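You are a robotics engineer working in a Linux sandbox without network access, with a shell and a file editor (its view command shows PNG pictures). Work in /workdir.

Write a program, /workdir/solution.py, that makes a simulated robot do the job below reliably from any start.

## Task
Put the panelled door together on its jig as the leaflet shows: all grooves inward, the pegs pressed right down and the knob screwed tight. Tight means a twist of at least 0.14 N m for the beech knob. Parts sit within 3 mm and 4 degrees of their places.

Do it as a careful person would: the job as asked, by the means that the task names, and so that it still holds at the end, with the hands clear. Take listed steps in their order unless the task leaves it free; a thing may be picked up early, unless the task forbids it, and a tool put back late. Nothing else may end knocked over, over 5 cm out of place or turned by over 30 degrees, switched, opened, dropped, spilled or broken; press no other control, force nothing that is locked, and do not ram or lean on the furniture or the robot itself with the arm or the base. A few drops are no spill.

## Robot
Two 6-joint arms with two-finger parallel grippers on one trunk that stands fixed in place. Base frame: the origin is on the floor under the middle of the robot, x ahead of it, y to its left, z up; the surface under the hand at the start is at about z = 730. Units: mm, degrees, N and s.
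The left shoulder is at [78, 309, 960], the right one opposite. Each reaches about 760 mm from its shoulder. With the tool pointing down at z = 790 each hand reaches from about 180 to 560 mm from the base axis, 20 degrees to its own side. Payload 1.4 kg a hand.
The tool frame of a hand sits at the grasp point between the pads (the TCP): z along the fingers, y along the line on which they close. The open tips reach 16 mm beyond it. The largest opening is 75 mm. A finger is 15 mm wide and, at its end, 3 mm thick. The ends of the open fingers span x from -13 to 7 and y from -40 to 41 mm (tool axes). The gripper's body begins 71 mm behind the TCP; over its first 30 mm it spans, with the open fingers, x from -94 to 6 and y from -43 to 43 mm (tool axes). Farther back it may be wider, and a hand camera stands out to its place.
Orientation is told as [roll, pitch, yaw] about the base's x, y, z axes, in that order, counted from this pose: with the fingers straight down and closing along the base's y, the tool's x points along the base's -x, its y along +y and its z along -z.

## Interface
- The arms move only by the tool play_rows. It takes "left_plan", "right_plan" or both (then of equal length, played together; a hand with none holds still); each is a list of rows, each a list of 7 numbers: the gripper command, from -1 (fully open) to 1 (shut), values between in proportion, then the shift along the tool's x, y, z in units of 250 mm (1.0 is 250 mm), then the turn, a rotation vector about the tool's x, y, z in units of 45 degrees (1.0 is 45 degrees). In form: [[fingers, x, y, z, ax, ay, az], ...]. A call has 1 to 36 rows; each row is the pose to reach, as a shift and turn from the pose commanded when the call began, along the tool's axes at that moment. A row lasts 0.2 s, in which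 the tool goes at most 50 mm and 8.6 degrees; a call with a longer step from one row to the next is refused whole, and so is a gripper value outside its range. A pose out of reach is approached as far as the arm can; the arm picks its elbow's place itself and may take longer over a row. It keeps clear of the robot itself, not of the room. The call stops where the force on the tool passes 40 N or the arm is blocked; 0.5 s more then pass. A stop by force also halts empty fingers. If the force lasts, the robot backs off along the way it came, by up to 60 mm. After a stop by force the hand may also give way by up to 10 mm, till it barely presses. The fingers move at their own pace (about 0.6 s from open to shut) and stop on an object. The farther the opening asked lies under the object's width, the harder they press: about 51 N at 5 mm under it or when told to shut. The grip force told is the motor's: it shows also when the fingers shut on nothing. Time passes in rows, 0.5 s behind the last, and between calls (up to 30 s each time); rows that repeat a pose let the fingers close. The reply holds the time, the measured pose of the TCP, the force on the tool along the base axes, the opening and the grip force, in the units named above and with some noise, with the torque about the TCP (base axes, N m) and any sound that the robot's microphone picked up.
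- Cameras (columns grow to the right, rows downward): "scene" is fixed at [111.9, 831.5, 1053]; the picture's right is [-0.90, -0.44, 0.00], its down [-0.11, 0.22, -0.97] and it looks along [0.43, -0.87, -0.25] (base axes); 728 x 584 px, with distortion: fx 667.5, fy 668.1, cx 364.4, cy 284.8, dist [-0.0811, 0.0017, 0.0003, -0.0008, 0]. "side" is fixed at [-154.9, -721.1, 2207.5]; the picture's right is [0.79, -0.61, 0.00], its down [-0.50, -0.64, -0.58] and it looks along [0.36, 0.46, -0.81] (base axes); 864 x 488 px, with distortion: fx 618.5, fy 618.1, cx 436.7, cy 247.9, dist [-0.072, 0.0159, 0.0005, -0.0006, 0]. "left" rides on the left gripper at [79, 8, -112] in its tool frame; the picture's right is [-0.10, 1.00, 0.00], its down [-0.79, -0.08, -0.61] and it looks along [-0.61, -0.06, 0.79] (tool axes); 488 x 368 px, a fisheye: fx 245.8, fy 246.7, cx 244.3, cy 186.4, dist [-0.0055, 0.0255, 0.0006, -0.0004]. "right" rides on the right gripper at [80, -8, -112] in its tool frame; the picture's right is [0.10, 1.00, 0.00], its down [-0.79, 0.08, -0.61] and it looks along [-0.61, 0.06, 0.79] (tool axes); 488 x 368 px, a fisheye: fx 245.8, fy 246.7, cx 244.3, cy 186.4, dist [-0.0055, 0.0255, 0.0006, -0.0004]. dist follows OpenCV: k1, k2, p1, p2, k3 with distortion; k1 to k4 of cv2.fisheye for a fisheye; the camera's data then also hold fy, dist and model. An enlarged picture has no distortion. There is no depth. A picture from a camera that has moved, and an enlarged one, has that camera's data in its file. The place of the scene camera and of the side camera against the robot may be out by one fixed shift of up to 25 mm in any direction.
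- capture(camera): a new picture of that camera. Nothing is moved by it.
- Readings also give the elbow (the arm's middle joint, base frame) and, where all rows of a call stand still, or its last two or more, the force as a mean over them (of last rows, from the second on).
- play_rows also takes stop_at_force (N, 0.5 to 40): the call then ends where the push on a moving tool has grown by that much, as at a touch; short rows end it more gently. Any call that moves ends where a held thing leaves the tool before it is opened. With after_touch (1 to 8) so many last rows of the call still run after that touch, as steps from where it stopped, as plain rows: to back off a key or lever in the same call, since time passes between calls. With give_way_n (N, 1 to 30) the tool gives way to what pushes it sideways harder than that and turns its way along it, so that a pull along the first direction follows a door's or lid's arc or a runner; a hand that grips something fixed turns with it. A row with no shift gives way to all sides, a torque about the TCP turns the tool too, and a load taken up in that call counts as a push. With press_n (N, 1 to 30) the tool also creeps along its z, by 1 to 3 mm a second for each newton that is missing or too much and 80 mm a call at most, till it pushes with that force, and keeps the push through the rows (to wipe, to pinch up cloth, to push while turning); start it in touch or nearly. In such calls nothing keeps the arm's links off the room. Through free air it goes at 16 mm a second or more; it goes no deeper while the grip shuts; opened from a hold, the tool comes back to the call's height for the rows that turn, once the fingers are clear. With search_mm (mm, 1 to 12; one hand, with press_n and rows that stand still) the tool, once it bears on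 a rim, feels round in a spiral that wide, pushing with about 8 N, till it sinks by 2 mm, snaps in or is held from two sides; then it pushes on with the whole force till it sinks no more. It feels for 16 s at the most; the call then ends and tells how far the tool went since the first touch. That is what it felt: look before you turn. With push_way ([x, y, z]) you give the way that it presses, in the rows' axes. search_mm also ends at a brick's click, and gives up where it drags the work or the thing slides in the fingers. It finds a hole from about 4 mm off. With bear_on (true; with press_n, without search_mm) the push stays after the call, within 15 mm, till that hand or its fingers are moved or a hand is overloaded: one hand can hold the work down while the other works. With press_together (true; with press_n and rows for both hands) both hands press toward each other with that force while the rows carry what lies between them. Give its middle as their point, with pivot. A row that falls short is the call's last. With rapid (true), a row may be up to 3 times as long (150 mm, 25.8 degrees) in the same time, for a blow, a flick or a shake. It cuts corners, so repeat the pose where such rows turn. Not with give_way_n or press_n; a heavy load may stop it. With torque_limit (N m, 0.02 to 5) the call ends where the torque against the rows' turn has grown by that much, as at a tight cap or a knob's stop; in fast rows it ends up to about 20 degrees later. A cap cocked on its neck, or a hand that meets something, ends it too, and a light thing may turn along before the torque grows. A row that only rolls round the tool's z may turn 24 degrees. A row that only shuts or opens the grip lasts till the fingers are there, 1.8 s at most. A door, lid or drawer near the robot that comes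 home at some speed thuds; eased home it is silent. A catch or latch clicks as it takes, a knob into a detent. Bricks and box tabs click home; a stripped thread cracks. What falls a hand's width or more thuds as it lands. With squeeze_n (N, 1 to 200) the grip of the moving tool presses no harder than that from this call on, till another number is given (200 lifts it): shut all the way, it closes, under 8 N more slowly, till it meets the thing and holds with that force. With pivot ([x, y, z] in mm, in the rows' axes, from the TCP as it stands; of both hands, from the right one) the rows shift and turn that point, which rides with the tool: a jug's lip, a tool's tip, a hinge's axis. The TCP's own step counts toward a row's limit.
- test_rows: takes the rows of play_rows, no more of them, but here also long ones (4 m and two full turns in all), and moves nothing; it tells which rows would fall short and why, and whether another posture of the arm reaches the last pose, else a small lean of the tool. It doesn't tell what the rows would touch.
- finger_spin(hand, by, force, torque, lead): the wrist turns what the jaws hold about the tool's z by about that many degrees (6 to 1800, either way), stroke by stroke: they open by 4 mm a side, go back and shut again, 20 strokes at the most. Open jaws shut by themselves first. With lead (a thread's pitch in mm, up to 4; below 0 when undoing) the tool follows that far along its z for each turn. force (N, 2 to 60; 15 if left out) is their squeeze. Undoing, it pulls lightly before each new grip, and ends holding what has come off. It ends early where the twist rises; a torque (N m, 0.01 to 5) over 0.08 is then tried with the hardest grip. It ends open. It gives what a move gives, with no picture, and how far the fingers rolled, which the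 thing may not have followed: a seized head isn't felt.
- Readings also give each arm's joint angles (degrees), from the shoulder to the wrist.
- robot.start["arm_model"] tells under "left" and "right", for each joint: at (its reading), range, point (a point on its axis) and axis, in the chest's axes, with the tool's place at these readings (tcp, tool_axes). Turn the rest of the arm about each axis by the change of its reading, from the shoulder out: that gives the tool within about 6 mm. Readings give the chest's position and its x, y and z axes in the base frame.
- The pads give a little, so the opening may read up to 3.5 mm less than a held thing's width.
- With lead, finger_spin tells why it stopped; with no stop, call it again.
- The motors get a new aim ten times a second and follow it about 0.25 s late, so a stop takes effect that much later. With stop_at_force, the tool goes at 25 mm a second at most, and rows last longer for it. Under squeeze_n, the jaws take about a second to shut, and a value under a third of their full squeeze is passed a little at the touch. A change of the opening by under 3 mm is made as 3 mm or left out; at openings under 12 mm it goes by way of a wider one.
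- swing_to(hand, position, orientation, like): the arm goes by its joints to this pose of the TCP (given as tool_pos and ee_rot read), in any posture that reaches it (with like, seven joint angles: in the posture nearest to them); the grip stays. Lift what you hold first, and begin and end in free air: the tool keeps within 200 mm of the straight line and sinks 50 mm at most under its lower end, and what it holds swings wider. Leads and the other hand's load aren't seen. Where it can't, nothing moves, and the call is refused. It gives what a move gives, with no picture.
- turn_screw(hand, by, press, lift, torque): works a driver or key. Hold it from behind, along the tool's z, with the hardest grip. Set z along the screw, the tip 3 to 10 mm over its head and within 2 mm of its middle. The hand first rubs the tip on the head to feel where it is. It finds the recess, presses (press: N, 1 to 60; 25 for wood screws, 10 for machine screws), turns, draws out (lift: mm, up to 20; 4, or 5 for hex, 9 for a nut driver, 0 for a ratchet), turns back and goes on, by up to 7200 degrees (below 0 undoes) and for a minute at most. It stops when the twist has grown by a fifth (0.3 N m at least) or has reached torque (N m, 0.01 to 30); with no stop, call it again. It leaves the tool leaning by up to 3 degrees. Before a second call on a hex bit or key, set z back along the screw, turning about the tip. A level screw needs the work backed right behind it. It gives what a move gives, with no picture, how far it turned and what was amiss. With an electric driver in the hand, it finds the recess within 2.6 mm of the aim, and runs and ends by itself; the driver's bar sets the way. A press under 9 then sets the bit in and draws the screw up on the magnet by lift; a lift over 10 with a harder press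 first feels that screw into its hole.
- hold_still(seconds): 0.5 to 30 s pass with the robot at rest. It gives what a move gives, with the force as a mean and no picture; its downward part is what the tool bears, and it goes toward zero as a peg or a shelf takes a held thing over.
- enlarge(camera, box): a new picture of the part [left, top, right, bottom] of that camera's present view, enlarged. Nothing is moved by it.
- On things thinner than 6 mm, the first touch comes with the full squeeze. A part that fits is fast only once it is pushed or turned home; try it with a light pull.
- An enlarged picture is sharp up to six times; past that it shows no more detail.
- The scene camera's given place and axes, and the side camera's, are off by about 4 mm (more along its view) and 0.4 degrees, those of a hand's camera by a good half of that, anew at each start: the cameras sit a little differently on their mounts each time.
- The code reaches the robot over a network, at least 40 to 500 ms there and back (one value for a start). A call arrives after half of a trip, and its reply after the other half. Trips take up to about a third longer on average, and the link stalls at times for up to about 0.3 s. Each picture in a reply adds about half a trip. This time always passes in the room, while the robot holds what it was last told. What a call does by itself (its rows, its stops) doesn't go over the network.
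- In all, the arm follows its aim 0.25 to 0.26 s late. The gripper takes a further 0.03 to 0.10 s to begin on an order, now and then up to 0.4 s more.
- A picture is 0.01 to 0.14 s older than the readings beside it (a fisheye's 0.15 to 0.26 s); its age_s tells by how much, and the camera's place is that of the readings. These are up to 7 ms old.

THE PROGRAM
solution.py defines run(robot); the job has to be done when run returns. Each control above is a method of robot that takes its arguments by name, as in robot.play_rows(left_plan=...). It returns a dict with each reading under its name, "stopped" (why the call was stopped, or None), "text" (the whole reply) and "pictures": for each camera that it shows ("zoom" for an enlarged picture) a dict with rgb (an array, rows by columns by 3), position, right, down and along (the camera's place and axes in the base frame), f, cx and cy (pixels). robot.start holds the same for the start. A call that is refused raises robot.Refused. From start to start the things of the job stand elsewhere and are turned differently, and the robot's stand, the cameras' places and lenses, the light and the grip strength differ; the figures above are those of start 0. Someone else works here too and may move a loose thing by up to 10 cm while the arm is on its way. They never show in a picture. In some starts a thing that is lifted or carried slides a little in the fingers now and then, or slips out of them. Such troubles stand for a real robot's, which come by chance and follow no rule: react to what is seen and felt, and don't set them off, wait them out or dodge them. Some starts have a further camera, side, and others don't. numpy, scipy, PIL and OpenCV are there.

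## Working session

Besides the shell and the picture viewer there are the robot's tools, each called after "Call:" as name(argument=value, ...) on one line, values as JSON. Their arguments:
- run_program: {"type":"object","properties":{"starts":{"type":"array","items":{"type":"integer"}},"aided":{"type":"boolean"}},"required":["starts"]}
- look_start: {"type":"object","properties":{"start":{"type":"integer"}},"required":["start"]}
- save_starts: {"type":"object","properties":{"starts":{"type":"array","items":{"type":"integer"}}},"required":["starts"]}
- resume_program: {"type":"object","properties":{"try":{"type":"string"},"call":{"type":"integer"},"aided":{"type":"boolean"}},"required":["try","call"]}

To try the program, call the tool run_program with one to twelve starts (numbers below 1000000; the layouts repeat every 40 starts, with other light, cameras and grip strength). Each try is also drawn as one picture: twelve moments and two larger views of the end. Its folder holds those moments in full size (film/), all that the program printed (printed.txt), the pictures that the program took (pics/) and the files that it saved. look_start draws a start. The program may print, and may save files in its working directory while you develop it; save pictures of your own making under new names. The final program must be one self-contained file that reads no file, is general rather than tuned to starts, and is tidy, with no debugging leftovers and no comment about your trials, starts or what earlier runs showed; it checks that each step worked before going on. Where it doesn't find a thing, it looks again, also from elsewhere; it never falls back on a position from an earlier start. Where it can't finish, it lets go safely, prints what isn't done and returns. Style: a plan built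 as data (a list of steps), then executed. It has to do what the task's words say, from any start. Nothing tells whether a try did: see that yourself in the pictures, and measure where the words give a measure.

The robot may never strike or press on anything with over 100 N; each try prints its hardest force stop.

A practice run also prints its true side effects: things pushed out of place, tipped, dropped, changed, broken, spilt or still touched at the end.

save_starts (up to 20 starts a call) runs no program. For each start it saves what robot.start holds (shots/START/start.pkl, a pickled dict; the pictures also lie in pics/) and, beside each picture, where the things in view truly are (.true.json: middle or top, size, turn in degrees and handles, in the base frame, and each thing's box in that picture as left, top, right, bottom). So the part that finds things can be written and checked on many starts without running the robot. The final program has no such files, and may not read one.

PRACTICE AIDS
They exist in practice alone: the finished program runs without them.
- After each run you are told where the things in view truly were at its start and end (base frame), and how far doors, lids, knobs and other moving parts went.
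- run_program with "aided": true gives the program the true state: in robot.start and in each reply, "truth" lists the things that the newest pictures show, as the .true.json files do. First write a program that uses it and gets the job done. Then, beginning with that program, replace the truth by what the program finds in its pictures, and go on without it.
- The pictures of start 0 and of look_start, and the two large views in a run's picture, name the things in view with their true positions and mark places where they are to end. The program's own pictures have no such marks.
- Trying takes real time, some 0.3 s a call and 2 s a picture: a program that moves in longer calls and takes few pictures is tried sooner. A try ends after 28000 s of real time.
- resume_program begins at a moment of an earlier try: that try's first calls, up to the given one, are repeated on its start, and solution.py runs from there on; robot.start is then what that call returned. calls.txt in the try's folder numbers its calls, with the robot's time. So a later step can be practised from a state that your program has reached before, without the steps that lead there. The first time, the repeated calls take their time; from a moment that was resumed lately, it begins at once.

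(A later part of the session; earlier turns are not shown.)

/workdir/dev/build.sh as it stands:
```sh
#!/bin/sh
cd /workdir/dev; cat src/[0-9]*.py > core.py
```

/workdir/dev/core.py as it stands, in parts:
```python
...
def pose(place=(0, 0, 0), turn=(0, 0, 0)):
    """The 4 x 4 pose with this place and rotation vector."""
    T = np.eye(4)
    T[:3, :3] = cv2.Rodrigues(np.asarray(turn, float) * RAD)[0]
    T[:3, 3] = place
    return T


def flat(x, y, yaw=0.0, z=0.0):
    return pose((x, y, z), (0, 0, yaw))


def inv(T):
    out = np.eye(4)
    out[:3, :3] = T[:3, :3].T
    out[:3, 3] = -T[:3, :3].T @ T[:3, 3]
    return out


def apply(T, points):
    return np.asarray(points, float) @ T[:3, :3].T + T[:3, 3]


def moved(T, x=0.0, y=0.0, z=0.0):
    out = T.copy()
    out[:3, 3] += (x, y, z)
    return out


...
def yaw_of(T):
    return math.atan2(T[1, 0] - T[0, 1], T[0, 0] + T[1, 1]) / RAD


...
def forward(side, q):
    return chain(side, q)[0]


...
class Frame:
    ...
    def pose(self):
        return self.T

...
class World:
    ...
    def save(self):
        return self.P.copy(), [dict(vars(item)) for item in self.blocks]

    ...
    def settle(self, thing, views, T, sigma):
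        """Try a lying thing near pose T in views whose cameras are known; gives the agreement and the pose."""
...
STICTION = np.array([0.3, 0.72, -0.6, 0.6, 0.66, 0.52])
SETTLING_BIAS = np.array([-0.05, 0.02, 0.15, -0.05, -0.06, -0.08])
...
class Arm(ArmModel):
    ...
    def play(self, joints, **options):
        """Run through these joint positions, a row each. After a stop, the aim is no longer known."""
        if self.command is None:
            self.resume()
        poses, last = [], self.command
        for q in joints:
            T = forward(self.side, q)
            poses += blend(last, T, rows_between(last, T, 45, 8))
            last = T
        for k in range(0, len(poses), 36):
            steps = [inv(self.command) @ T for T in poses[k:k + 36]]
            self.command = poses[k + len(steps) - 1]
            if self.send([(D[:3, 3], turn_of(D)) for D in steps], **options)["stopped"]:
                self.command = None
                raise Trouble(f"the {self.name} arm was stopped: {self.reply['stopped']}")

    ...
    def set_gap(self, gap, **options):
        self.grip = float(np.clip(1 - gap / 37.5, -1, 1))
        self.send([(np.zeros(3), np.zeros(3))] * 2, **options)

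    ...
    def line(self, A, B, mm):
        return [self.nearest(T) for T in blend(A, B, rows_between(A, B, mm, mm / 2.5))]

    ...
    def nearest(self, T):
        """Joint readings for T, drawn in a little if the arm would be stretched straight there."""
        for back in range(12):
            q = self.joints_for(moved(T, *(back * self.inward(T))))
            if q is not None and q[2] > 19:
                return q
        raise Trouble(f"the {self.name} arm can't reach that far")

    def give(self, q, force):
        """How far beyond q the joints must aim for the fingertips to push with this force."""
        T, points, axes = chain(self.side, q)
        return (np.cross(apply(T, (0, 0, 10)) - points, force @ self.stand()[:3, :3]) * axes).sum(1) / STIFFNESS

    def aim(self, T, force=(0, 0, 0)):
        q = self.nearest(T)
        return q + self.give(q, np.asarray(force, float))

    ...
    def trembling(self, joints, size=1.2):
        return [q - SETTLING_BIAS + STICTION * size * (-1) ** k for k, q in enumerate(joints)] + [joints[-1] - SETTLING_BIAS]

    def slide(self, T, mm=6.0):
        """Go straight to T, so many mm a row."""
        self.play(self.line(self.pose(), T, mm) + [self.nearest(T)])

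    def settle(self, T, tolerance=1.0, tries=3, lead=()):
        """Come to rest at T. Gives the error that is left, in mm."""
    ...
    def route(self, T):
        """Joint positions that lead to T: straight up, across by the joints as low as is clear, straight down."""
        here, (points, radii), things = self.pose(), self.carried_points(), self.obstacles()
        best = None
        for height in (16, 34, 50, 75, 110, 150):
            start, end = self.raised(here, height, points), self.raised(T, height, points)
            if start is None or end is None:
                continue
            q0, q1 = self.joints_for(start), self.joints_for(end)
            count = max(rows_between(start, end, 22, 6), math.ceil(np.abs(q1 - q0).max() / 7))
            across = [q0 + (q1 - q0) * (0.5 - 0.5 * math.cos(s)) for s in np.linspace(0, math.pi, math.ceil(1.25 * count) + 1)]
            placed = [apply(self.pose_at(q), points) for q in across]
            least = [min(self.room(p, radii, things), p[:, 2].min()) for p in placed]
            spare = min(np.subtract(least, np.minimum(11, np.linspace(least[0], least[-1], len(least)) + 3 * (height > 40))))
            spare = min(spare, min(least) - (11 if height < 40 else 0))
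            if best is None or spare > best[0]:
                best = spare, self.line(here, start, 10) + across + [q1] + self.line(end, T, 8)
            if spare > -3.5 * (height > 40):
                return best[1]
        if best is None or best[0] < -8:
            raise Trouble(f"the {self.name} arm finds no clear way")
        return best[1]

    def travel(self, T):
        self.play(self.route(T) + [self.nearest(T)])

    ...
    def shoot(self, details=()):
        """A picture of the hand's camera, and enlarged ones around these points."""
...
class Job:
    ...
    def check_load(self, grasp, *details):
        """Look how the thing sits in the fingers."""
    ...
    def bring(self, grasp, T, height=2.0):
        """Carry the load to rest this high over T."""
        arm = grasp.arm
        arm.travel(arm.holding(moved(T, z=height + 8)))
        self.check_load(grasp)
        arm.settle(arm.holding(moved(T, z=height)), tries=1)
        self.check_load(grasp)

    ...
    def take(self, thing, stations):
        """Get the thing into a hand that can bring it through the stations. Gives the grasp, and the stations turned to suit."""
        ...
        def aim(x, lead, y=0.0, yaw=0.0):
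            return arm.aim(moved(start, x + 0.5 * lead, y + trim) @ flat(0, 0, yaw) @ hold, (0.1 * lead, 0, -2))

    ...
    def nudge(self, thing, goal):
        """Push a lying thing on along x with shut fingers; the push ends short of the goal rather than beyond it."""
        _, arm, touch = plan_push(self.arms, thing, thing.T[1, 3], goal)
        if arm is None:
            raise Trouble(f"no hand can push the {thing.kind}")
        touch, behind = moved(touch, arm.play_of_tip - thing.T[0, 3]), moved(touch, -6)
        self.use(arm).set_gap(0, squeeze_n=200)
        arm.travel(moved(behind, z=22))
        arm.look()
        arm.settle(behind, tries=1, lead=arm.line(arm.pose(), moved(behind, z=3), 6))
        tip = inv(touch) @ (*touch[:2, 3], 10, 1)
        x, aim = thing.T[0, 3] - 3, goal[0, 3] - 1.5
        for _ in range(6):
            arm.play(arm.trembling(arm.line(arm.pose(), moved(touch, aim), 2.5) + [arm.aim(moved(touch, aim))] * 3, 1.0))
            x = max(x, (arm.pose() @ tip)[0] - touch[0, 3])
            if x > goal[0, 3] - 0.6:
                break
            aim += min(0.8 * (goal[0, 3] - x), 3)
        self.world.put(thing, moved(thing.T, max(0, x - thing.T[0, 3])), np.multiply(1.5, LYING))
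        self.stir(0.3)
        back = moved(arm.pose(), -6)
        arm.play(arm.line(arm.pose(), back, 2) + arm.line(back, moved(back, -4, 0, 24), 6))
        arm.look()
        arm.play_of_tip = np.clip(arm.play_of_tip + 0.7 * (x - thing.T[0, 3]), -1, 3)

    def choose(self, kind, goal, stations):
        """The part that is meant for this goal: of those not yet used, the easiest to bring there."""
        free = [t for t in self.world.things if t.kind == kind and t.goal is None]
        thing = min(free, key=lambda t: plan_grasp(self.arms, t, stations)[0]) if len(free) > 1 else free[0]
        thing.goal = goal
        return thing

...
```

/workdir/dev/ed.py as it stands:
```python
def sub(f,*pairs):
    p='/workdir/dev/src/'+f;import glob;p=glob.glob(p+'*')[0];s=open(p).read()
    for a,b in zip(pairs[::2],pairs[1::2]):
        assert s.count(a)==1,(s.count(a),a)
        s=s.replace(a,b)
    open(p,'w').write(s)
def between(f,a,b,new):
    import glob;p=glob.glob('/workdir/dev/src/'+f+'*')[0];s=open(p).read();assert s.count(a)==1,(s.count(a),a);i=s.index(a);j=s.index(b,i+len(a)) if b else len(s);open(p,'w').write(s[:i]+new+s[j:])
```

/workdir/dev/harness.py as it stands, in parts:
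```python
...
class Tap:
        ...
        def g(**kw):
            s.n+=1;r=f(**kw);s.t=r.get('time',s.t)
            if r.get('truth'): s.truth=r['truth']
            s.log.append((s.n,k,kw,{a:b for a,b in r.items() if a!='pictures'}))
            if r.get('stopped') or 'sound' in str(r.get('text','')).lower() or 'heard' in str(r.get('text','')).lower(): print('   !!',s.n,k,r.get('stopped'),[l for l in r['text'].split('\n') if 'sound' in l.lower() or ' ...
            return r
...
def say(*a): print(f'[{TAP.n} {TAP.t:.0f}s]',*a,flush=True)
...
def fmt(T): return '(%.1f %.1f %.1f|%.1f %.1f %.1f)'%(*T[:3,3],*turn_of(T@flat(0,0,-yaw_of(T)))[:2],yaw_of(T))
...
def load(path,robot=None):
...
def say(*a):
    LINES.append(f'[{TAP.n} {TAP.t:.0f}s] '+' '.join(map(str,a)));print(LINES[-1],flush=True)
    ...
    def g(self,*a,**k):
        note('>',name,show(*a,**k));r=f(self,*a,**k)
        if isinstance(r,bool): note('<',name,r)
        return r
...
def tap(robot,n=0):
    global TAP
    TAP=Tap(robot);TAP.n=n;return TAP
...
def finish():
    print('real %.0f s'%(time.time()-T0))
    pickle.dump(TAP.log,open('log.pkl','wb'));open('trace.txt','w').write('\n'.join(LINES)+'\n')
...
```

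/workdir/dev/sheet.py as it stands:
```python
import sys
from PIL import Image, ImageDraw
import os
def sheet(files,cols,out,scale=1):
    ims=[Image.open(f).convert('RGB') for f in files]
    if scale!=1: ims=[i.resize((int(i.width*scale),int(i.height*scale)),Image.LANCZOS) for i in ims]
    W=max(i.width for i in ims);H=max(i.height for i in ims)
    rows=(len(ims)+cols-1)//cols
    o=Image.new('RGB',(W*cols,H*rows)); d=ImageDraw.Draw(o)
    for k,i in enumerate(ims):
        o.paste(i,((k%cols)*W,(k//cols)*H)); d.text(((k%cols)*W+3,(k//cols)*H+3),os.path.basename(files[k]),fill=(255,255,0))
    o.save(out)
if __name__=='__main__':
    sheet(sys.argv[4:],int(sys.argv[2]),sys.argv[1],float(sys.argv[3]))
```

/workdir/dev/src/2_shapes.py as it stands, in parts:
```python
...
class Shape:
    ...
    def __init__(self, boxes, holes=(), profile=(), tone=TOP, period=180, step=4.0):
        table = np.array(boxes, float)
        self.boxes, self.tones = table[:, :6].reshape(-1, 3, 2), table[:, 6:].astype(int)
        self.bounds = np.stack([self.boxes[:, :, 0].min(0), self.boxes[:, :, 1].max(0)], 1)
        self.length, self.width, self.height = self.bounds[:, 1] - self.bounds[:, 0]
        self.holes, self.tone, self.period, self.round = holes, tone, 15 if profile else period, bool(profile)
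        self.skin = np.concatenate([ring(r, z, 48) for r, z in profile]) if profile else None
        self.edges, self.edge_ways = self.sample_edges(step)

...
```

Call:
resume_program(try="018_start8", call=311)

```text
start 8: the program ran to its end; ended at 638 s after 3 calls; force stops 1, the hardest at 46 N; side effects: door jig is still touched; picture: runs/019_start8/film.png
truly, at the start (base frame, mm): knob stile middle [582.0, 55.0, 766.0], turned -90.0 degrees; end rail middle [497.0, 277.0, 760.0], turned -90.0 degrees; end rail middle [497.0, 417.0, 760.0], turned -90.0 degrees; middle rail middle [497.0, 347.0, 760.0], turned -90.0 degrees; long muntin middle [359.0, 345.0, 760.0], turned -90.0 degrees; short muntin middle [297.0, 325.0, 760.0], turned -90.0 degrees; long panel middle [563.0, -230.0, 759.0], turned -90.0 degrees; short panel middle [387.0, -177.0, 759.0], turned -90.0 degrees; long panel middle [476.0, -230.0, 759.0], turned -90.0 degrees; short panel middle [387.0, -294.0, 759.0], turned -90.0 degrees; walnut peg middle [307.0, -150.0, 769.0], turned -90.0 degrees; walnut peg middle [307.0, -188.0, 769.0], turned -90.0 degrees; walnut peg middle [307.0, -226.0, 769.0], turned -90.0 degrees; walnut peg middle [307.0, -264.0, 769.0], turned -90.0 degrees; beech knob middle [307.0, -317.0, 765.0], turned -90.0 degrees; door jig board middle [435.0, 55.0, 747.0], turned -90.0 degrees
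truly, at the end (base frame, mm): knob stile middle [582.0, 55.0, 766.0], turned -90.0 degrees; end rail middle [423.0, -89.0, 760.0], turned -88.0 degrees; end rail middle [421.0, 195.0, 760.0], turned 90.0 degrees; middle rail middle [417.0, 76.0, 760.0], turned -87.0 degrees; long muntin middle [359.0, 345.0, 760.0], turned -90.0 degrees; short muntin middle [422.0, 137.0, 760.0], turned 91.0 degrees; long panel middle [563.0, -230.0, 759.0], turned -90.0 degrees; short panel middle [460.0, 137.0, 759.0], turned -89.0 degrees; long panel middle [457.0, -4.0, 759.0], turned -87.0 degrees; short panel middle [387.0, -294.0, 759.0], turned -90.0 degrees; walnut peg middle [307.0, -150.0, 769.0], turned -90.0 degrees; walnut peg middle [307.0, -188.0, 769.0], turned -90.0 degrees; walnut peg middle [307.0, -226.0, 769.0], turned -90.0 degrees; walnut peg middle [307.0, -264.0, 769.0], turned -90.0 degrees; beech knob middle [307.0, -317.0, 765.0], turned -90.0 degrees; door jig board middle [435.0, 55.0, 747.0], turned -90.0 degrees
   !! 508 play_rows stopped in row 7 (left hand): the force on the tool passed its limit at 46 N (the readings are from after the stop); the commanded pose is now the measured one []
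[508 638s] TROUBLE the left arm was stopped: stopped in row 7 (left hand): the force on the tool passed its limit at 46 N (the readings are from after the stop); the commanded pose is now the measured one
[508 638s] SNAP 
real 278 s
```

```bash
cd /workdir; cat runs/019_start8/trace.txt | cut -c1-170 | sed 's/corr \[[^]]*\]//' | head -50
```

```text
[505 0s] > pick knob stile left off26 tilt16
[508 638s] TROUBLE the left arm was stopped: stopped in row 7 (left hand): the force on the tool passed its limit at 46 N (the readings are from after the stop); the comm
[508 638s] SNAP 
```

```bash
cd /workdir; tail -2 runs/018_start8/calls.txt; cat solution.py
```

```text
504 1010.6 s play_rows
505 1010.7 s capture
import sys;sys.path.insert(0,'/workdir/dev')
from harness import *
def run(robot): steps(robot,'018_start8',505,9)
```

Call:
resume_program(try="018_start8", call=505)

```text
start 8: the program ran to its end; ended at 1092 s after 37 calls; force stops 0; side effects: none; picture: runs/020_start8/film.png
truly, at the start (base frame, mm): knob stile middle [582.0, 55.0, 766.0], turned -90.0 degrees; end rail middle [497.0, 277.0, 760.0], turned -90.0 degrees; end rail middle [497.0, 417.0, 760.0], turned -90.0 degrees; middle rail middle [497.0, 347.0, 760.0], turned -90.0 degrees; long muntin middle [359.0, 345.0, 760.0], turned -90.0 degrees; short muntin middle [297.0, 325.0, 760.0], turned -90.0 degrees; long panel middle [563.0, -230.0, 759.0], turned -90.0 degrees; short panel middle [387.0, -177.0, 759.0], turned -90.0 degrees; long panel middle [476.0, -230.0, 759.0], turned -90.0 degrees; short panel middle [387.0, -294.0, 759.0], turned -90.0 degrees; walnut peg middle [307.0, -150.0, 769.0], turned -90.0 degrees; walnut peg middle [307.0, -188.0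, 769.0], turned -90.0 degrees; walnut peg middle [307.0, -226.0, 769.0], turned -90.0 degrees; walnut peg middle [307.0, -264.0, 769.0], turned -90.0 degrees; beech knob middle [307.0, -317.0, 765.0], turned -90.0 degrees; door jig board middle [435.0, 55.0, 747.0], turned -90.0 degrees
truly, at the end (base frame, mm): knob stile middle [342.0, 54.0, 766.0], turned -90.0 degrees; end rail middle [423.0, -86.0, 760.0], turned -90.0 degrees; end rail middle [424.0, 195.0, 760.0], turned 90.0 degrees; middle rail middle [424.0, 81.0, 760.0], turned -90.0 degrees; long muntin middle [423.0, -1.0, 760.0], turned 90.0 degrees; short muntin middle [423.0, 137.0, 760.0], turned 90.0 degrees; long panel middle [384.0, -1.0, 759.0], turned 90.0 degrees; short panel middle [462.0, 137.0, 759.0], turned -90.0 degrees; long panel middle [461.0, -1.0, 759.0], turned -90.0 degrees; short panel middle [384.0, 137.0, 759.0], turned -90.0 degrees; walnut peg middle [307.0, -150.0, 769.0], turned -90.0 degrees; walnut peg middle [307.0, -188.0, 769.0], turned -90.0 degrees; walnut peg middle [307.0, -226.0, 769.0], turned -90.0 degrees; walnut peg middle [307.0, -264.0, 769.0], turned -90.0 degrees; beech knob middle [307.0, -317.0, 765.0], turned -90.0 degrees; door jig board middle [435.0, 55.0, 747.0], turned -90.0 degrees
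[542 1092s] 9 knob stile (from 505) (-93.3 -0.6 0.0|0.0 0.0 89.8)
[542 1092s] SNAP 
real 534 s
```

```bash
cd /workdir; cat runs/020_start8/trace.txt | cut -c1-170 | sed 's/corr \[[^]]*\]//' | head -50
```

```text
[505 0s] > pick knob stile left off26 tilt16
[509 1027s]  look l (142.6 24.6 64.3|10.7 -11.2 -134.8)  ks:159/0.94/0.9 F(147.0 -0.0 -0.0|0.0 0.0 90.0) [-1.9  1.2 -0.2] 25.9
[514 1040s] < pick True
[515 1040s]  look l (138.2 26.8 46.7|12.1 -9.8 -135.3)  ks:156/0.96/0.9 sm:44/0.80/0.6 L(139.7 4.0 2.5|0.6 1.6 90.3) [-1.5  1.  -0.7] 4.5
[517 1046s]  look l (-127.9 23.5 53.7|10.9 -11.0 -135.2)  ks:154/0.99/1.0 lm:57/0.72/0.4 sm:17/0.47/0.0 L(-125.3 -0.2 10.1|-1.2 0.4 90.5) [-0.3  0.3 
[519 1050s]  look l (-129.7 22.4 44.1|11.7 -10.8 -136.0)  ks:160/1.00/1.0 lm:86/0.74/0.5 L(-127.4 -0.5 0.2|-0.1 0.8 90.2) [-1.1  0.3 -1.5] 4.5
[519 1050s] > feed knob stile left off26 tilt16
[522 1055s]  look l (-127.9 22.5 43.8|11.8 -11.2 -136.4)  ks:160/0.99/1.0 lm:84/0.65/0.3 L(-125.5 -0.5 -0.1|-0.2 0.6 90.1) [-1.2 -0.5  2.2] 4.5
[524 1060s]  look l (-123.2 22.3 43.7|11.8 -11.6 -136.0)  ks:143/1.00/1.0 lm:71/0.73/0.5 sm:17/0.71/0.4 L(-120.6 -0.8 -0.1|-0.2 0.2 90.1) [-0.1 -0.4 
[526 1063s]  look l (-122.8 22.6 43.8|11.5 -11.0 -136.3)  ks:143/1.00/1.0 lm:64/0.64/0.3 sm:17/0.65/0.3 L(-120.5 -0.6 0.1|-0.2 0.8 90.2) [-1.3 -1.2  
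[528 1068s]  look l (-117.9 23.6 43.8|11.8 -11.7 -136.2)  ks:144/1.00/1.0 lm:47/0.53/0.1 L(-115.3 0.6 0.1|-0.2 0.2 90.3) [-1.9 -1.3  2. ] 4.5
[530 1071s]  look l (-116.2 24.0 43.8|11.7 -11.2 -136.3)  ks:144/1.00/1.0 lm:35/0.54/0.1 sm:23/0.48/0.0 L(-113.9 0.9 0.1|-0.2 0.7 90.1) [-2.1  0.7  1
[532 1075s]  look l (-111.7 23.6 43.7|11.9 -11.5 -135.9)  ks:141/1.00/1.0 sm:27/0.70/0.4 L(-109.4 0.5 0.1|-0.1 -0.0 89.6) [-0.9  0.   1.9] 4.5
[534 1079s]  look l (-99.4 23.1 43.7|11.8 -12.0 -136.1)  ks:84/1.00/1.0 L(-97.2 -0.0 0.1|-0.1 -0.4 89.1) [-0.3 -0.2  1.3] 4.5
[536 1083s]  look l (-96.5 23.5 43.7|12.1 -11.2 -136.0)  ks:81/1.00/1.0 er:22/0.73/0.5 L(-94.8 0.5 0.1|-0.2 0.3 89.3) [-1.3 -0.3  1.5] 4.5
[538 1087s]  look l (-95.3 23.0 43.6|12.0 -11.0 -136.2)  ks:83/1.00/1.0 L(-93.4 0.1 0.0|-0.2 0.6 89.9) [-1.5  0.5  2.3] 4.5
[538 1087s] < feed True
[538 1087s] > release knob stile left off26 tilt16
[542 1092s]  look l (-97.4 24.8 60.0|12.8 -10.5 -136.3)  ks:88/1.00/1.0 F(-93.3 -0.6 0.0|0.0 0.0 89.8) [-0.5  0.1 -0.2] 25.5
[542 1092s] 9 knob stile (from 505) (-93.3 -0.6 0.0|0.0 0.0 89.8)
[542 1092s] SNAP 
```

```bash
cd /workdir/dev; cat > /tmp/e.py <<'EOF'
import sys;sys.path.insert(0,'/workdir/dev')
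from ed import *
sub('2','''        self.edges, self.edge_ways =''','''        self.weight = 6e-6 * np.diff(self.boxes).prod(1).sum()
        self.edges, self.edge_ways =''')
sub('5','''        for q in joints:
            T = forward(self.side, q)
''','''        for q in joints:
            T = forward(self.side, q if self.load is None else q + self.give(q, np.array([0, 0, self.load.shape.weight])))
''','''    def slide(self, T, mm=6.0):
        """Go straight to T, so many mm a row."""
        self.play(self.line(self.pose(), T, mm) + [self.nearest(T)])
''','''    def follow(self, joints):
        """Run along these joint positions, each joint's aim leading it by what its friction takes."""
        steps = np.diff([self.q, *joints], axis=0)
        aims = [q - SETTLING_BIAS + 0.7 * np.abs(STICTION) * np.tanh(step / 0.1) for q, step in zip(joints, steps)]
        self.play(aims + [aims[-1], joints[-1] - SETTLING_BIAS])

    def slide(self, T, mm=6.0):
        """Go straight to T, so many mm a row."""
        self.follow(self.line(self.pose(), T, mm))
''','self.play(self.route(T) + [self.nearest(T)])','self.follow(self.route(T))',
'across + [q1] + self.line(end, T, 8)','across[1:] + self.line(end, T, 8)')
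sub('7','arm.play(arm.line(arm.pose(), back, 2) +','arm.follow(arm.line(arm.pose(), back, 2) +')
EOF
python3 /tmp/e.py; ./build.sh; cat > ../solution.py <<'EOF'
import sys;sys.path.insert(0,'/workdir/dev')
from harness import *
import harness
def run(robot):
    r=tap(robot,542);job=load('/workdir/runs/020_start8/snap_542.pkl',r);W=job.world
    harness.VERBOSE=1
    try:
        ks=[t for t in W.things if t.kind=='knob stile'][0]
        def hole(z): return flat(*apply(ks.T,ks.shape.holes[0][:3])[:2],0,z)
        st=[hole(23),hole(2)]
        t=job.choose('peg',hole(0),st);g,(s0,s1)=job.take(t,st);a=g.arm
        job.bring(g,s0,0);job.check_load(g,s0[:3,3]);say('hole',fmt(hole(0)))
        hold=inv(t.T)
        def at(z): return flat(*hole(0)[:2,3],yaw_of(s0),z)@hold
        def show(tag): say(tag,fmt(t.pose()),a.reply[a.name+'_ft_force'],a.gap)
        a.settle(at(22),tries=2);show('over')
        a.play(a.trembling([a.aim(at(21-k/2),(0,0,-k/4)) for k in range(10)]));show('in')
        for F in (3,6,10,15,20,25,30,35):
            z=t.pose()[2,3];a.play(a.trembling([a.aim(at(z),(0,0,-F))]*6));show(F)
        a.play(a.trembling([a.aim(at(t.pose()[2,3]+k),(0,0,-F)) for k,F in enumerate((25,15,8,4,2,2,2,2))]));show('relaxed')
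        job.check_load(g,s0[:3,3])
    finally: finish()
EOF
```

```text
(no output)
```

Call:
resume_program(try="020_start8", call=542)

```text
start 8: the program crashed; ended at 1157 s after 28 calls; force stops 0; side effects: door peg0 is still touched; picture: runs/021_start8/film.png
truly, at the start (base frame, mm): knob stile middle [582.0, 55.0, 766.0], turned -90.0 degrees; end rail middle [497.0, 277.0, 760.0], turned -90.0 degrees; end rail middle [497.0, 417.0, 760.0], turned -90.0 degrees; middle rail middle [497.0, 347.0, 760.0], turned -90.0 degrees; long muntin middle [359.0, 345.0, 760.0], turned -90.0 degrees; short muntin middle [297.0, 325.0, 760.0], turned -90.0 degrees; long panel middle [563.0, -230.0, 759.0], turned -90.0 degrees; short panel middle [387.0, -177.0, 759.0], turned -90.0 degrees; long panel middle [476.0, -230.0, 759.0], turned -90.0 degrees; short panel middle [387.0, -294.0, 759.0], turned -90.0 degrees; walnut peg middle [307.0, -150.0, 769.0], turned -90.0 degrees; walnut peg middle [307.0, -188.0, 769.0], turned -90.0 degrees; walnut peg middle [307.0, -226.0, 769.0], turned -90.0 degrees; walnut peg middle [307.0, -264.0, 769.0], turned -90.0 degrees; beech knob middle [307.0, -317.0, 765.0], turned -90.0 degrees; door jig board middle [435.0, 55.0, 747.0], turned -90.0 degrees
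truly, at the end (base frame, mm): knob stile middle [342.0, 55.0, 766.0], turned -90.0 degrees; end rail middle [423.0, -86.0, 760.0], turned -90.0 degrees; end rail middle [424.0, 195.0, 760.0], turned 90.0 degrees; middle rail middle [424.0, 81.0, 760.0], turned -90.0 degrees; long muntin middle [423.0, -1.0, 760.0], turned 90.0 degrees; short muntin middle [423.0, 137.0, 760.0], turned 90.0 degrees; long panel middle [384.0, -1.0, 759.0], turned 90.0 degrees; short panel middle [462.0, 137.0, 759.0], turned -90.0 degrees; long panel middle [461.0, -1.0, 759.0], turned -90.0 degrees; short panel middle [384.0, 137.0, 759.0], turned -90.0 degrees; walnut peg middle [346.0, -76.0, 787.0], turned 97.0 degrees; walnut peg middle [307.0, -188.0, 769.0], turned -90.0 degrees; walnut peg middle [307.0, -226.0, 769.0], turned -90.0 degrees; walnut peg middle [307.0, -264.0, 769.0], turned -90.0 degrees; beech knob middle [307.0, -317.0, 765.0], turned -90.0 degrees; door jig board middle [435.0, 55.0, 747.0], turned -90.0 degrees
) [-1.1  0.9  0.1] 8.8
[557 1132s]  look l (-94.3 -139.2 57.6|-0.1 -0.1 -120.4) corr [-0.9 -2.1  1.3] p:6/0.50/0.5 L(-94.2 -138.8 24.0|-0.1 0.0 -120.4) [-0.4  0.6 -0.4] 8.8
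[557 1132s]  look l (-94.3 -139.2 57.6|-0.1 -0.1 -120.4) corr [-0.9 -2.1  1.3] p:7/0.43/0.4 L(-94.1 -138.8 23.9|-0.2 0.1 -120.4) [-0.4  0.6 -0.4] 8.8
[557 1132s]  look l (-94.3 -139.2 57.6|-0.1 -0.1 -120.4) corr [-0.9 -2.1  1.3] p:7/0.43/0.4 L(-94.1 -138.8 23.9|-0.2 0.1 -120.5) [-0.4  0.6 -0.4] 8.8
[559 1132s]  look l (-94.4 -139.1 57.6|-0.1 -0.1 -120.4) corr [ 0.2  0.2 -0.2] p:14/0.57/0.4 L(-94.1 -138.8 24.0|0.0 0.0 -120.4) [-0.4  0.6 -0.4] 8.8
[559 1132s]  look l (-94.4 -139.1 57.6|-0.1 -0.1 -120.4) corr [ 0.2  0.2 -0.2] p:14/0.57/0.4 L(-94.1 -138.8 24.1|0.0 0.0 -120.4) [-0.4  0.6 -0.4] 8.8
[559 1132s]  look l (-94.4 -139.1 57.6|-0.1 -0.1 -120.4) corr [ 0.2  0.2 -0.2] p:14/0.50/0.4 L(-94.1 -138.8 24.2|0.1 -0.0 -120.3) [-0.4  0.6 -0.4] 8.8
[559 1132s] hole (-90.7 -138.8 0.0|0.0 0.0 0.0)
[561 1140s] over (-90.0 -139.7 22.7|-0.0 -0.0 -119.9) [1.6, -0.4, -0.7] 8.8
[562 1142s] in (-92.6 -139.3 17.3|-0.0 0.3 -120.1) [-0.1, 0.0, 2.9] 8.8
[563 1144s] 3 (-92.7 -139.3 17.3|-0.0 0.1 -119.9) [0.4, -0.4, 1.7] 8.8
[564 1146s] 6 (-93.2 -138.7 16.5|-0.0 0.5 -120.2) [-1.0, 1.0, 4.2] 8.8
[565 1148s] 10 (-93.8 -139.5 15.7|-0.1 0.4 -120.2) [-0.9, 1.1, 10.8] 8.8
[566 1150s] 15 (-93.9 -139.1 14.7|0.1 0.7 -119.9) [0.3, -0.6, 14.6] 8.8
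[567 1152s] 20 (-94.4 -139.1 13.3|0.1 0.6 -120.1) [0.4, 0.4, 18.3] 8.8
[568 1154s] 25 (-95.3 -137.2 -0.9|0.7 1.0 -120.1) [2.3, -1.6, 19.9] 8.8
[569 1156s] 30 (-96.5 -135.6 -6.0|0.9 1.1 -120.0) [0.5, -0.5, 28.5] 8.8
   !! 570 play_rows stopped in row 3 (left hand): the arm was blocked (hand on something outside); the commanded pose is now the measured one []
real 219 s
Traceback (most recent call last):
  File "solution.py", line 19, in run
    z=t.pose()[2,3];a.play(a.trembling([a.aim(at(z),(0,0,-F))]*6));show(F)
                    ~~~~~~^^^^^^^^^^^^^^^^^^^^^^^^^^^^^^^^^^^^^^^^
  File "/workdir/dev/core.py", line 988, in play
    raise Trouble(f"the {self.name} arm was stopped: {self.reply['stopped']}")
core.Trouble: the left arm was stopped: stopped in row 3 (left hand): the arm was blocked (hand on something outside); the commanded pose is now the measured one
```

```bash
cd /workdir; head -12 runs/021_start8/trace.txt | cut -c1-170; python3 dev/sheet.py /tmp/s.png 1 1.0 runs/021_start8/look_0559.jpg; ls runs/021_start8/film | tail -3
```

```text
[542 0s] > pick peg left off0 tilt0
[546 1106s]  look l (-124.5 -203.9 68.6|-0.0 -0.3 45.0) corr [-0.1  1.4 -0.4] j:66/0.79/0.6 p:25/1.00/1.0 F(-127.9 -205.1 2.0|0.0 0.0 0.0) [0.6 0.3 0.6] 29.7
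[551 1120s] < pick True
[552 1120s]  look l (-128.6 -202.7 59.3|0.5 0.5 44.8) corr [-0.3  0.7 -0.9] p:6/1.00/1.0 L(-129.1 -202.9 25.7|0.5 0.4 44.8) [ 1.1 -1.9  0.7] 8.8
[555 1129s]  look l (-92.4 -137.4 61.2|0.4 0.2 -119.7) corr [ 0.   0.6 -1.9] p:6/0.33/0.3 L(-92.5 -136.8 27.6|0.4 0.3 -119.7) [-1.1  0.9  0.1] 8.8
[555 1129s]  look l (-92.4 -137.4 61.2|0.4 0.2 -119.7) corr [ 0.   0.6 -1.9] p:8/0.38/0.4 L(-92.3 -136.7 27.5|0.3 0.5 -119.7) [-1.1  0.9  0.1] 8.8
[555 1129s]  look l (-92.4 -137.4 61.2|0.4 0.2 -119.7) corr [ 0.   0.6 -1.9] p:8/0.38/0.4 L(-92.0 -136.5 27.4|0.5 1.1 -119.8) [-1.1  0.9  0.1] 8.8
[557 1132s]  look l (-94.3 -139.2 57.6|-0.1 -0.1 -120.4) corr [-0.9 -2.1  1.3] p:6/0.50/0.5 L(-94.2 -138.8 24.0|-0.1 0.0 -120.4) [-0.4  0.6 -0.4] 8.8
[557 1132s]  look l (-94.3 -139.2 57.6|-0.1 -0.1 -120.4) corr [-0.9 -2.1  1.3] p:7/0.43/0.4 L(-94.1 -138.8 23.9|-0.2 0.1 -120.4) [-0.4  0.6 -0.4] 8.8
[557 1132s]  look l (-94.3 -139.2 57.6|-0.1 -0.1 -120.4) corr [-0.9 -2.1  1.3] p:7/0.43/0.4 L(-94.1 -138.8 23.9|-0.2 0.1 -120.5) [-0.4  0.6 -0.4] 8.8
[559 1132s]  look l (-94.4 -139.1 57.6|-0.1 -0.1 -120.4) corr [ 0.2  0.2 -0.2] p:14/0.57/0.4 L(-94.1 -138.8 24.0|0.0 0.0 -120.4) [-0.4  0.6 -0.4] 8.8
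[559 1132s]  look l (-94.4 -139.1 57.6|-0.1 -0.1 -120.4) corr [ 0.2  0.2 -0.2] p:14/0.57/0.4 L(-94.1 -138.8 24.1|0.0 0.0 -120.4) [-0.4  0.6 -0.4] 8.8
09_1128s.png
10_1157s.png
11_1157s.png
```

View /tmp/s.png

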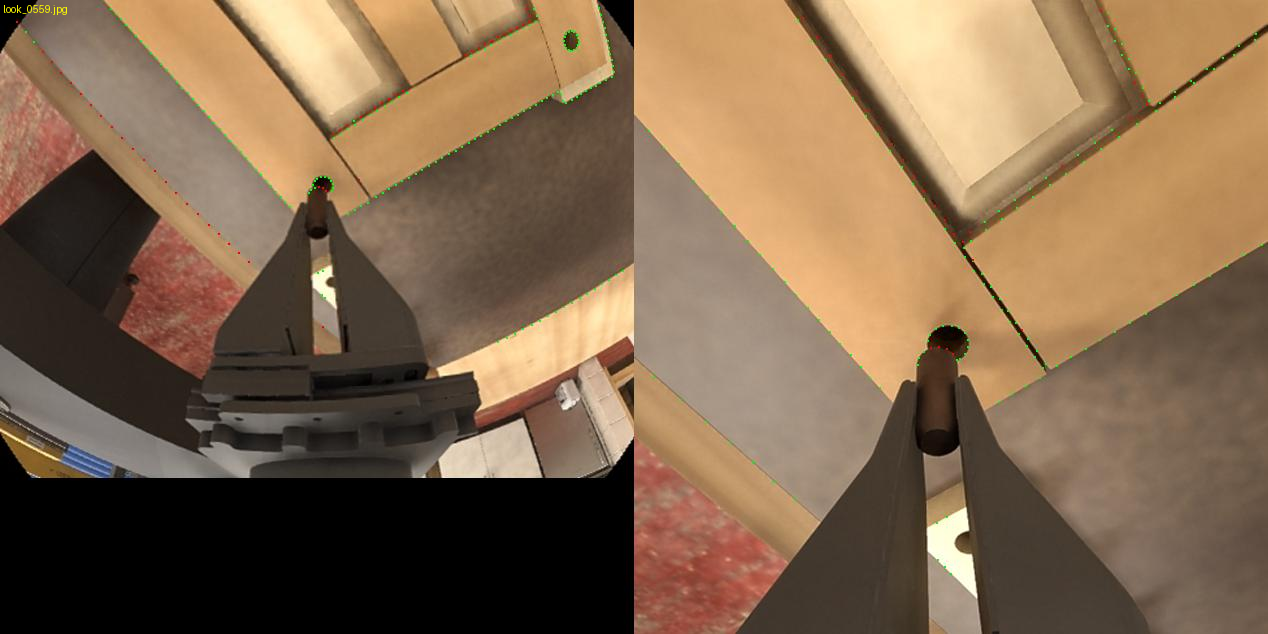

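View /workdir/runs/021_start8/film.png

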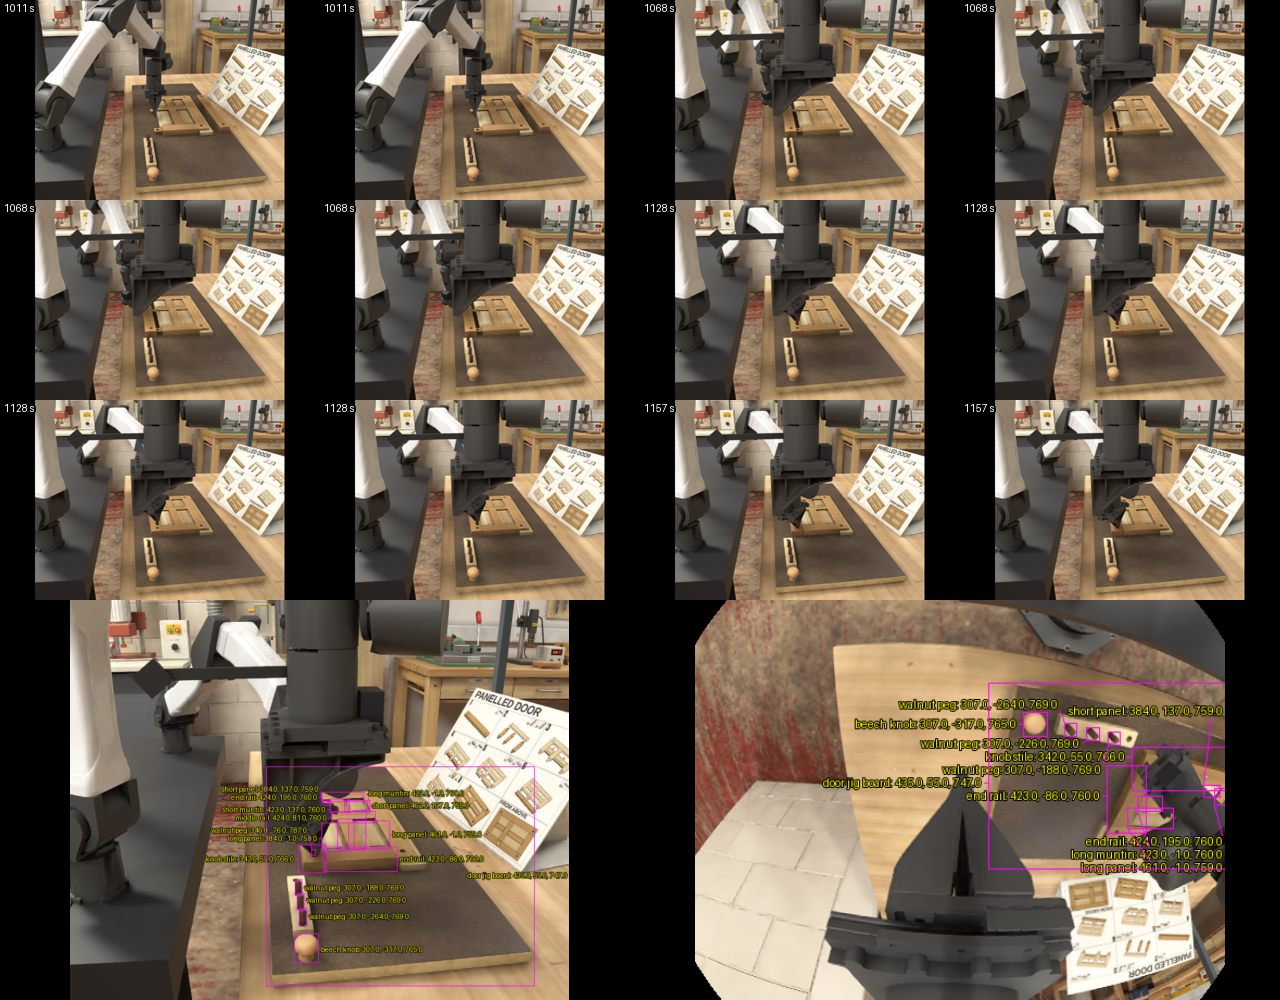

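```bash
cd /workdir; python3 -c "
import json
for t in json.load(open('shots/8/pics/000_side.true.json' if __import__('os').path.exists('shots/8/pics/000_side.true.json') else __import__('glob').glob('shots/8/pics/*left.true.json')[0])):
    if 'board' in str(t): print(t)
" | cut -c1-400; cat > solution.py <<'EOF'
import sys;sys.path.insert(0,'/workdir/dev')
from harness import *
import harness
def run(robot):
    r=tap(robot,542);job=load('/workdir/runs/020_start8/snap_542.pkl',r);W=job.world
    try:
        ks=[t for t in W.things if t.kind=='knob stile'][0]
        def hole(z): return flat(*apply(ks.T,ks.shape.holes[0][:3])[:2],0,z)
        st=[hole(23),hole(2)]
        for a in job.arms: a.idle=False
        t=job.choose('peg',hole(0),st);g,(s0,s1)=job.take(t,st);a=g.arm;a.set_gap(0,squeeze_n=200)
        job.bring(g,s0,0);job.check_load(g,s0[:3,3]);say('hole',fmt(hole(0)),a.name,g.tilt)
        hold=inv(t.T)
        def at(z): return flat(*hole(0)[:2,3],yaw_of(s0),z)@hold
        def show(tag,pic=True):
            tr=''
            if pic:
                v=a.shoot([hole(22)[:3,3]]);dbg.save(v[1].rgb,f'z_{TAP().n}.jpg')
                tr=[x.get('middle') for x in (TAP().truth or []) if 'peg' in x['name'] and x['middle'][1]>-120]
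            say(tag,fmt(t.pose()),a.reply[a.name+'_ft_force'],a.gap,tr)
        TAP=lambda:harness.TAP
        a.settle(at(23),tries=2);show('over')
        a.play(a.trembling([a.aim(at(23-k)) for k in range(9)]));show('in')
        z=t.pose()[2,3]
        a.play(a.trembling([a.aim(moved(at(z-2),*(min(k/3,4)*np.array([math.cos(k*math.pi/4),math.sin(k*math.pi/4)]))),(0,0,-1.5)) for k in range(24)]+[a.aim(at(z-2),(0,0,-1.5))]*3));show('wag')
        for F in (5,10,15,20,25):
            z=t.pose()[2,3];a.play(a.trembling([a.aim(at(z),(0,0,-F))]*6));show(F)
        a.play(a.trembling([a.aim(at(t.pose()[2,3]+k),(0,0,-F)) for k,F in enumerate((15,8,4,2,2,2))]));show('relaxed')
    finally: finish()
EOF
```

```text
(no output)
```

Call:
resume_program(try="020_start8", call=542, aided=true)

```text
start 8: the program crashed; ended at 1129 s after 18 calls; force stops 0; side effects: door peg0 is still touched; picture: runs/022_start8/film.png
truly, at the start (base frame, mm): knob stile middle [582.0, 55.0, 766.0], turned -90.0 degrees; end rail middle [497.0, 277.0, 760.0], turned -90.0 degrees; end rail middle [497.0, 417.0, 760.0], turned -90.0 degrees; middle rail middle [497.0, 347.0, 760.0], turned -90.0 degrees; long muntin middle [359.0, 345.0, 760.0], turned -90.0 degrees; short muntin middle [297.0, 325.0, 760.0], turned -90.0 degrees; long panel middle [563.0, -230.0, 759.0], turned -90.0 degrees; short panel middle [387.0, -177.0, 759.0], turned -90.0 degrees; long panel middle [476.0, -230.0, 759.0], turned -90.0 degrees; short panel middle [387.0, -294.0, 759.0], turned -90.0 degrees; walnut peg middle [307.0, -150.0, 769.0], turned -90.0 degrees; walnut peg middle [307.0, -188.0, 769.0], turned -90.0 degrees; walnut peg middle [307.0, -226.0, 769.0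], turned -90.0 degrees; walnut peg middle [307.0, -264.0, 769.0], turned -90.0 degrees; beech knob middle [307.0, -317.0, 765.0], turned -90.0 degrees; door jig board middle [435.0, 55.0, 747.0], turned -90.0 degrees
truly, at the end (base frame, mm): knob stile middle [342.0, 54.0, 766.0], turned -90.0 degrees; end rail middle [423.0, -86.0, 760.0], turned -90.0 degrees; end rail middle [424.0, 195.0, 760.0], turned 90.0 degrees; middle rail middle [424.0, 81.0, 760.0], turned -90.0 degrees; long muntin middle [423.0, -1.0, 760.0], turned 90.0 degrees; short muntin middle [423.0, 137.0, 760.0], turned 90.0 degrees; long panel middle [384.0, -1.0, 759.0], turned 90.0 degrees; short panel middle [462.0, 137.0, 759.0], turned -90.0 degrees; long panel middle [461.0, -1.0, 759.0], turned -90.0 degrees; short panel middle [384.0, 137.0, 759.0], turned -90.0 degrees; walnut peg middle [340.0, -88.0, 797.0], turned -71.0 degrees; walnut peg middle [307.0, -188.0, 769.0], turned -90.0 degrees; walnut peg middle [307.0, -226.0, 769.0], turned -90.0 degrees; walnut peg middle [307.0, -264.0, 769.0], turned -90.0 degrees; beech knob middle [307.0, -317.0, 765.0], turned -90.0 degrees; door jig board middle [435.0, 55.0, 747.0], turned -90.0 degrees
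[557 1125s] hole (-90.6 -138.5 0.0|0.0 0.0 0.0) right 0
real 43 s
Traceback (most recent call last):
  File "solution.py", line 22, in run
    a.settle(at(23),tries=2);show('over')
                             ~~~~^^^^^^^^
  File "solution.py", line 19, in show
    tr=[x.get('middle') for x in (TAP().truth or []) if 'peg' in x['name'] and x['middle'][1]>-120]
                                                                               ~^^^^^^^^^^
KeyError: 'middle'
```

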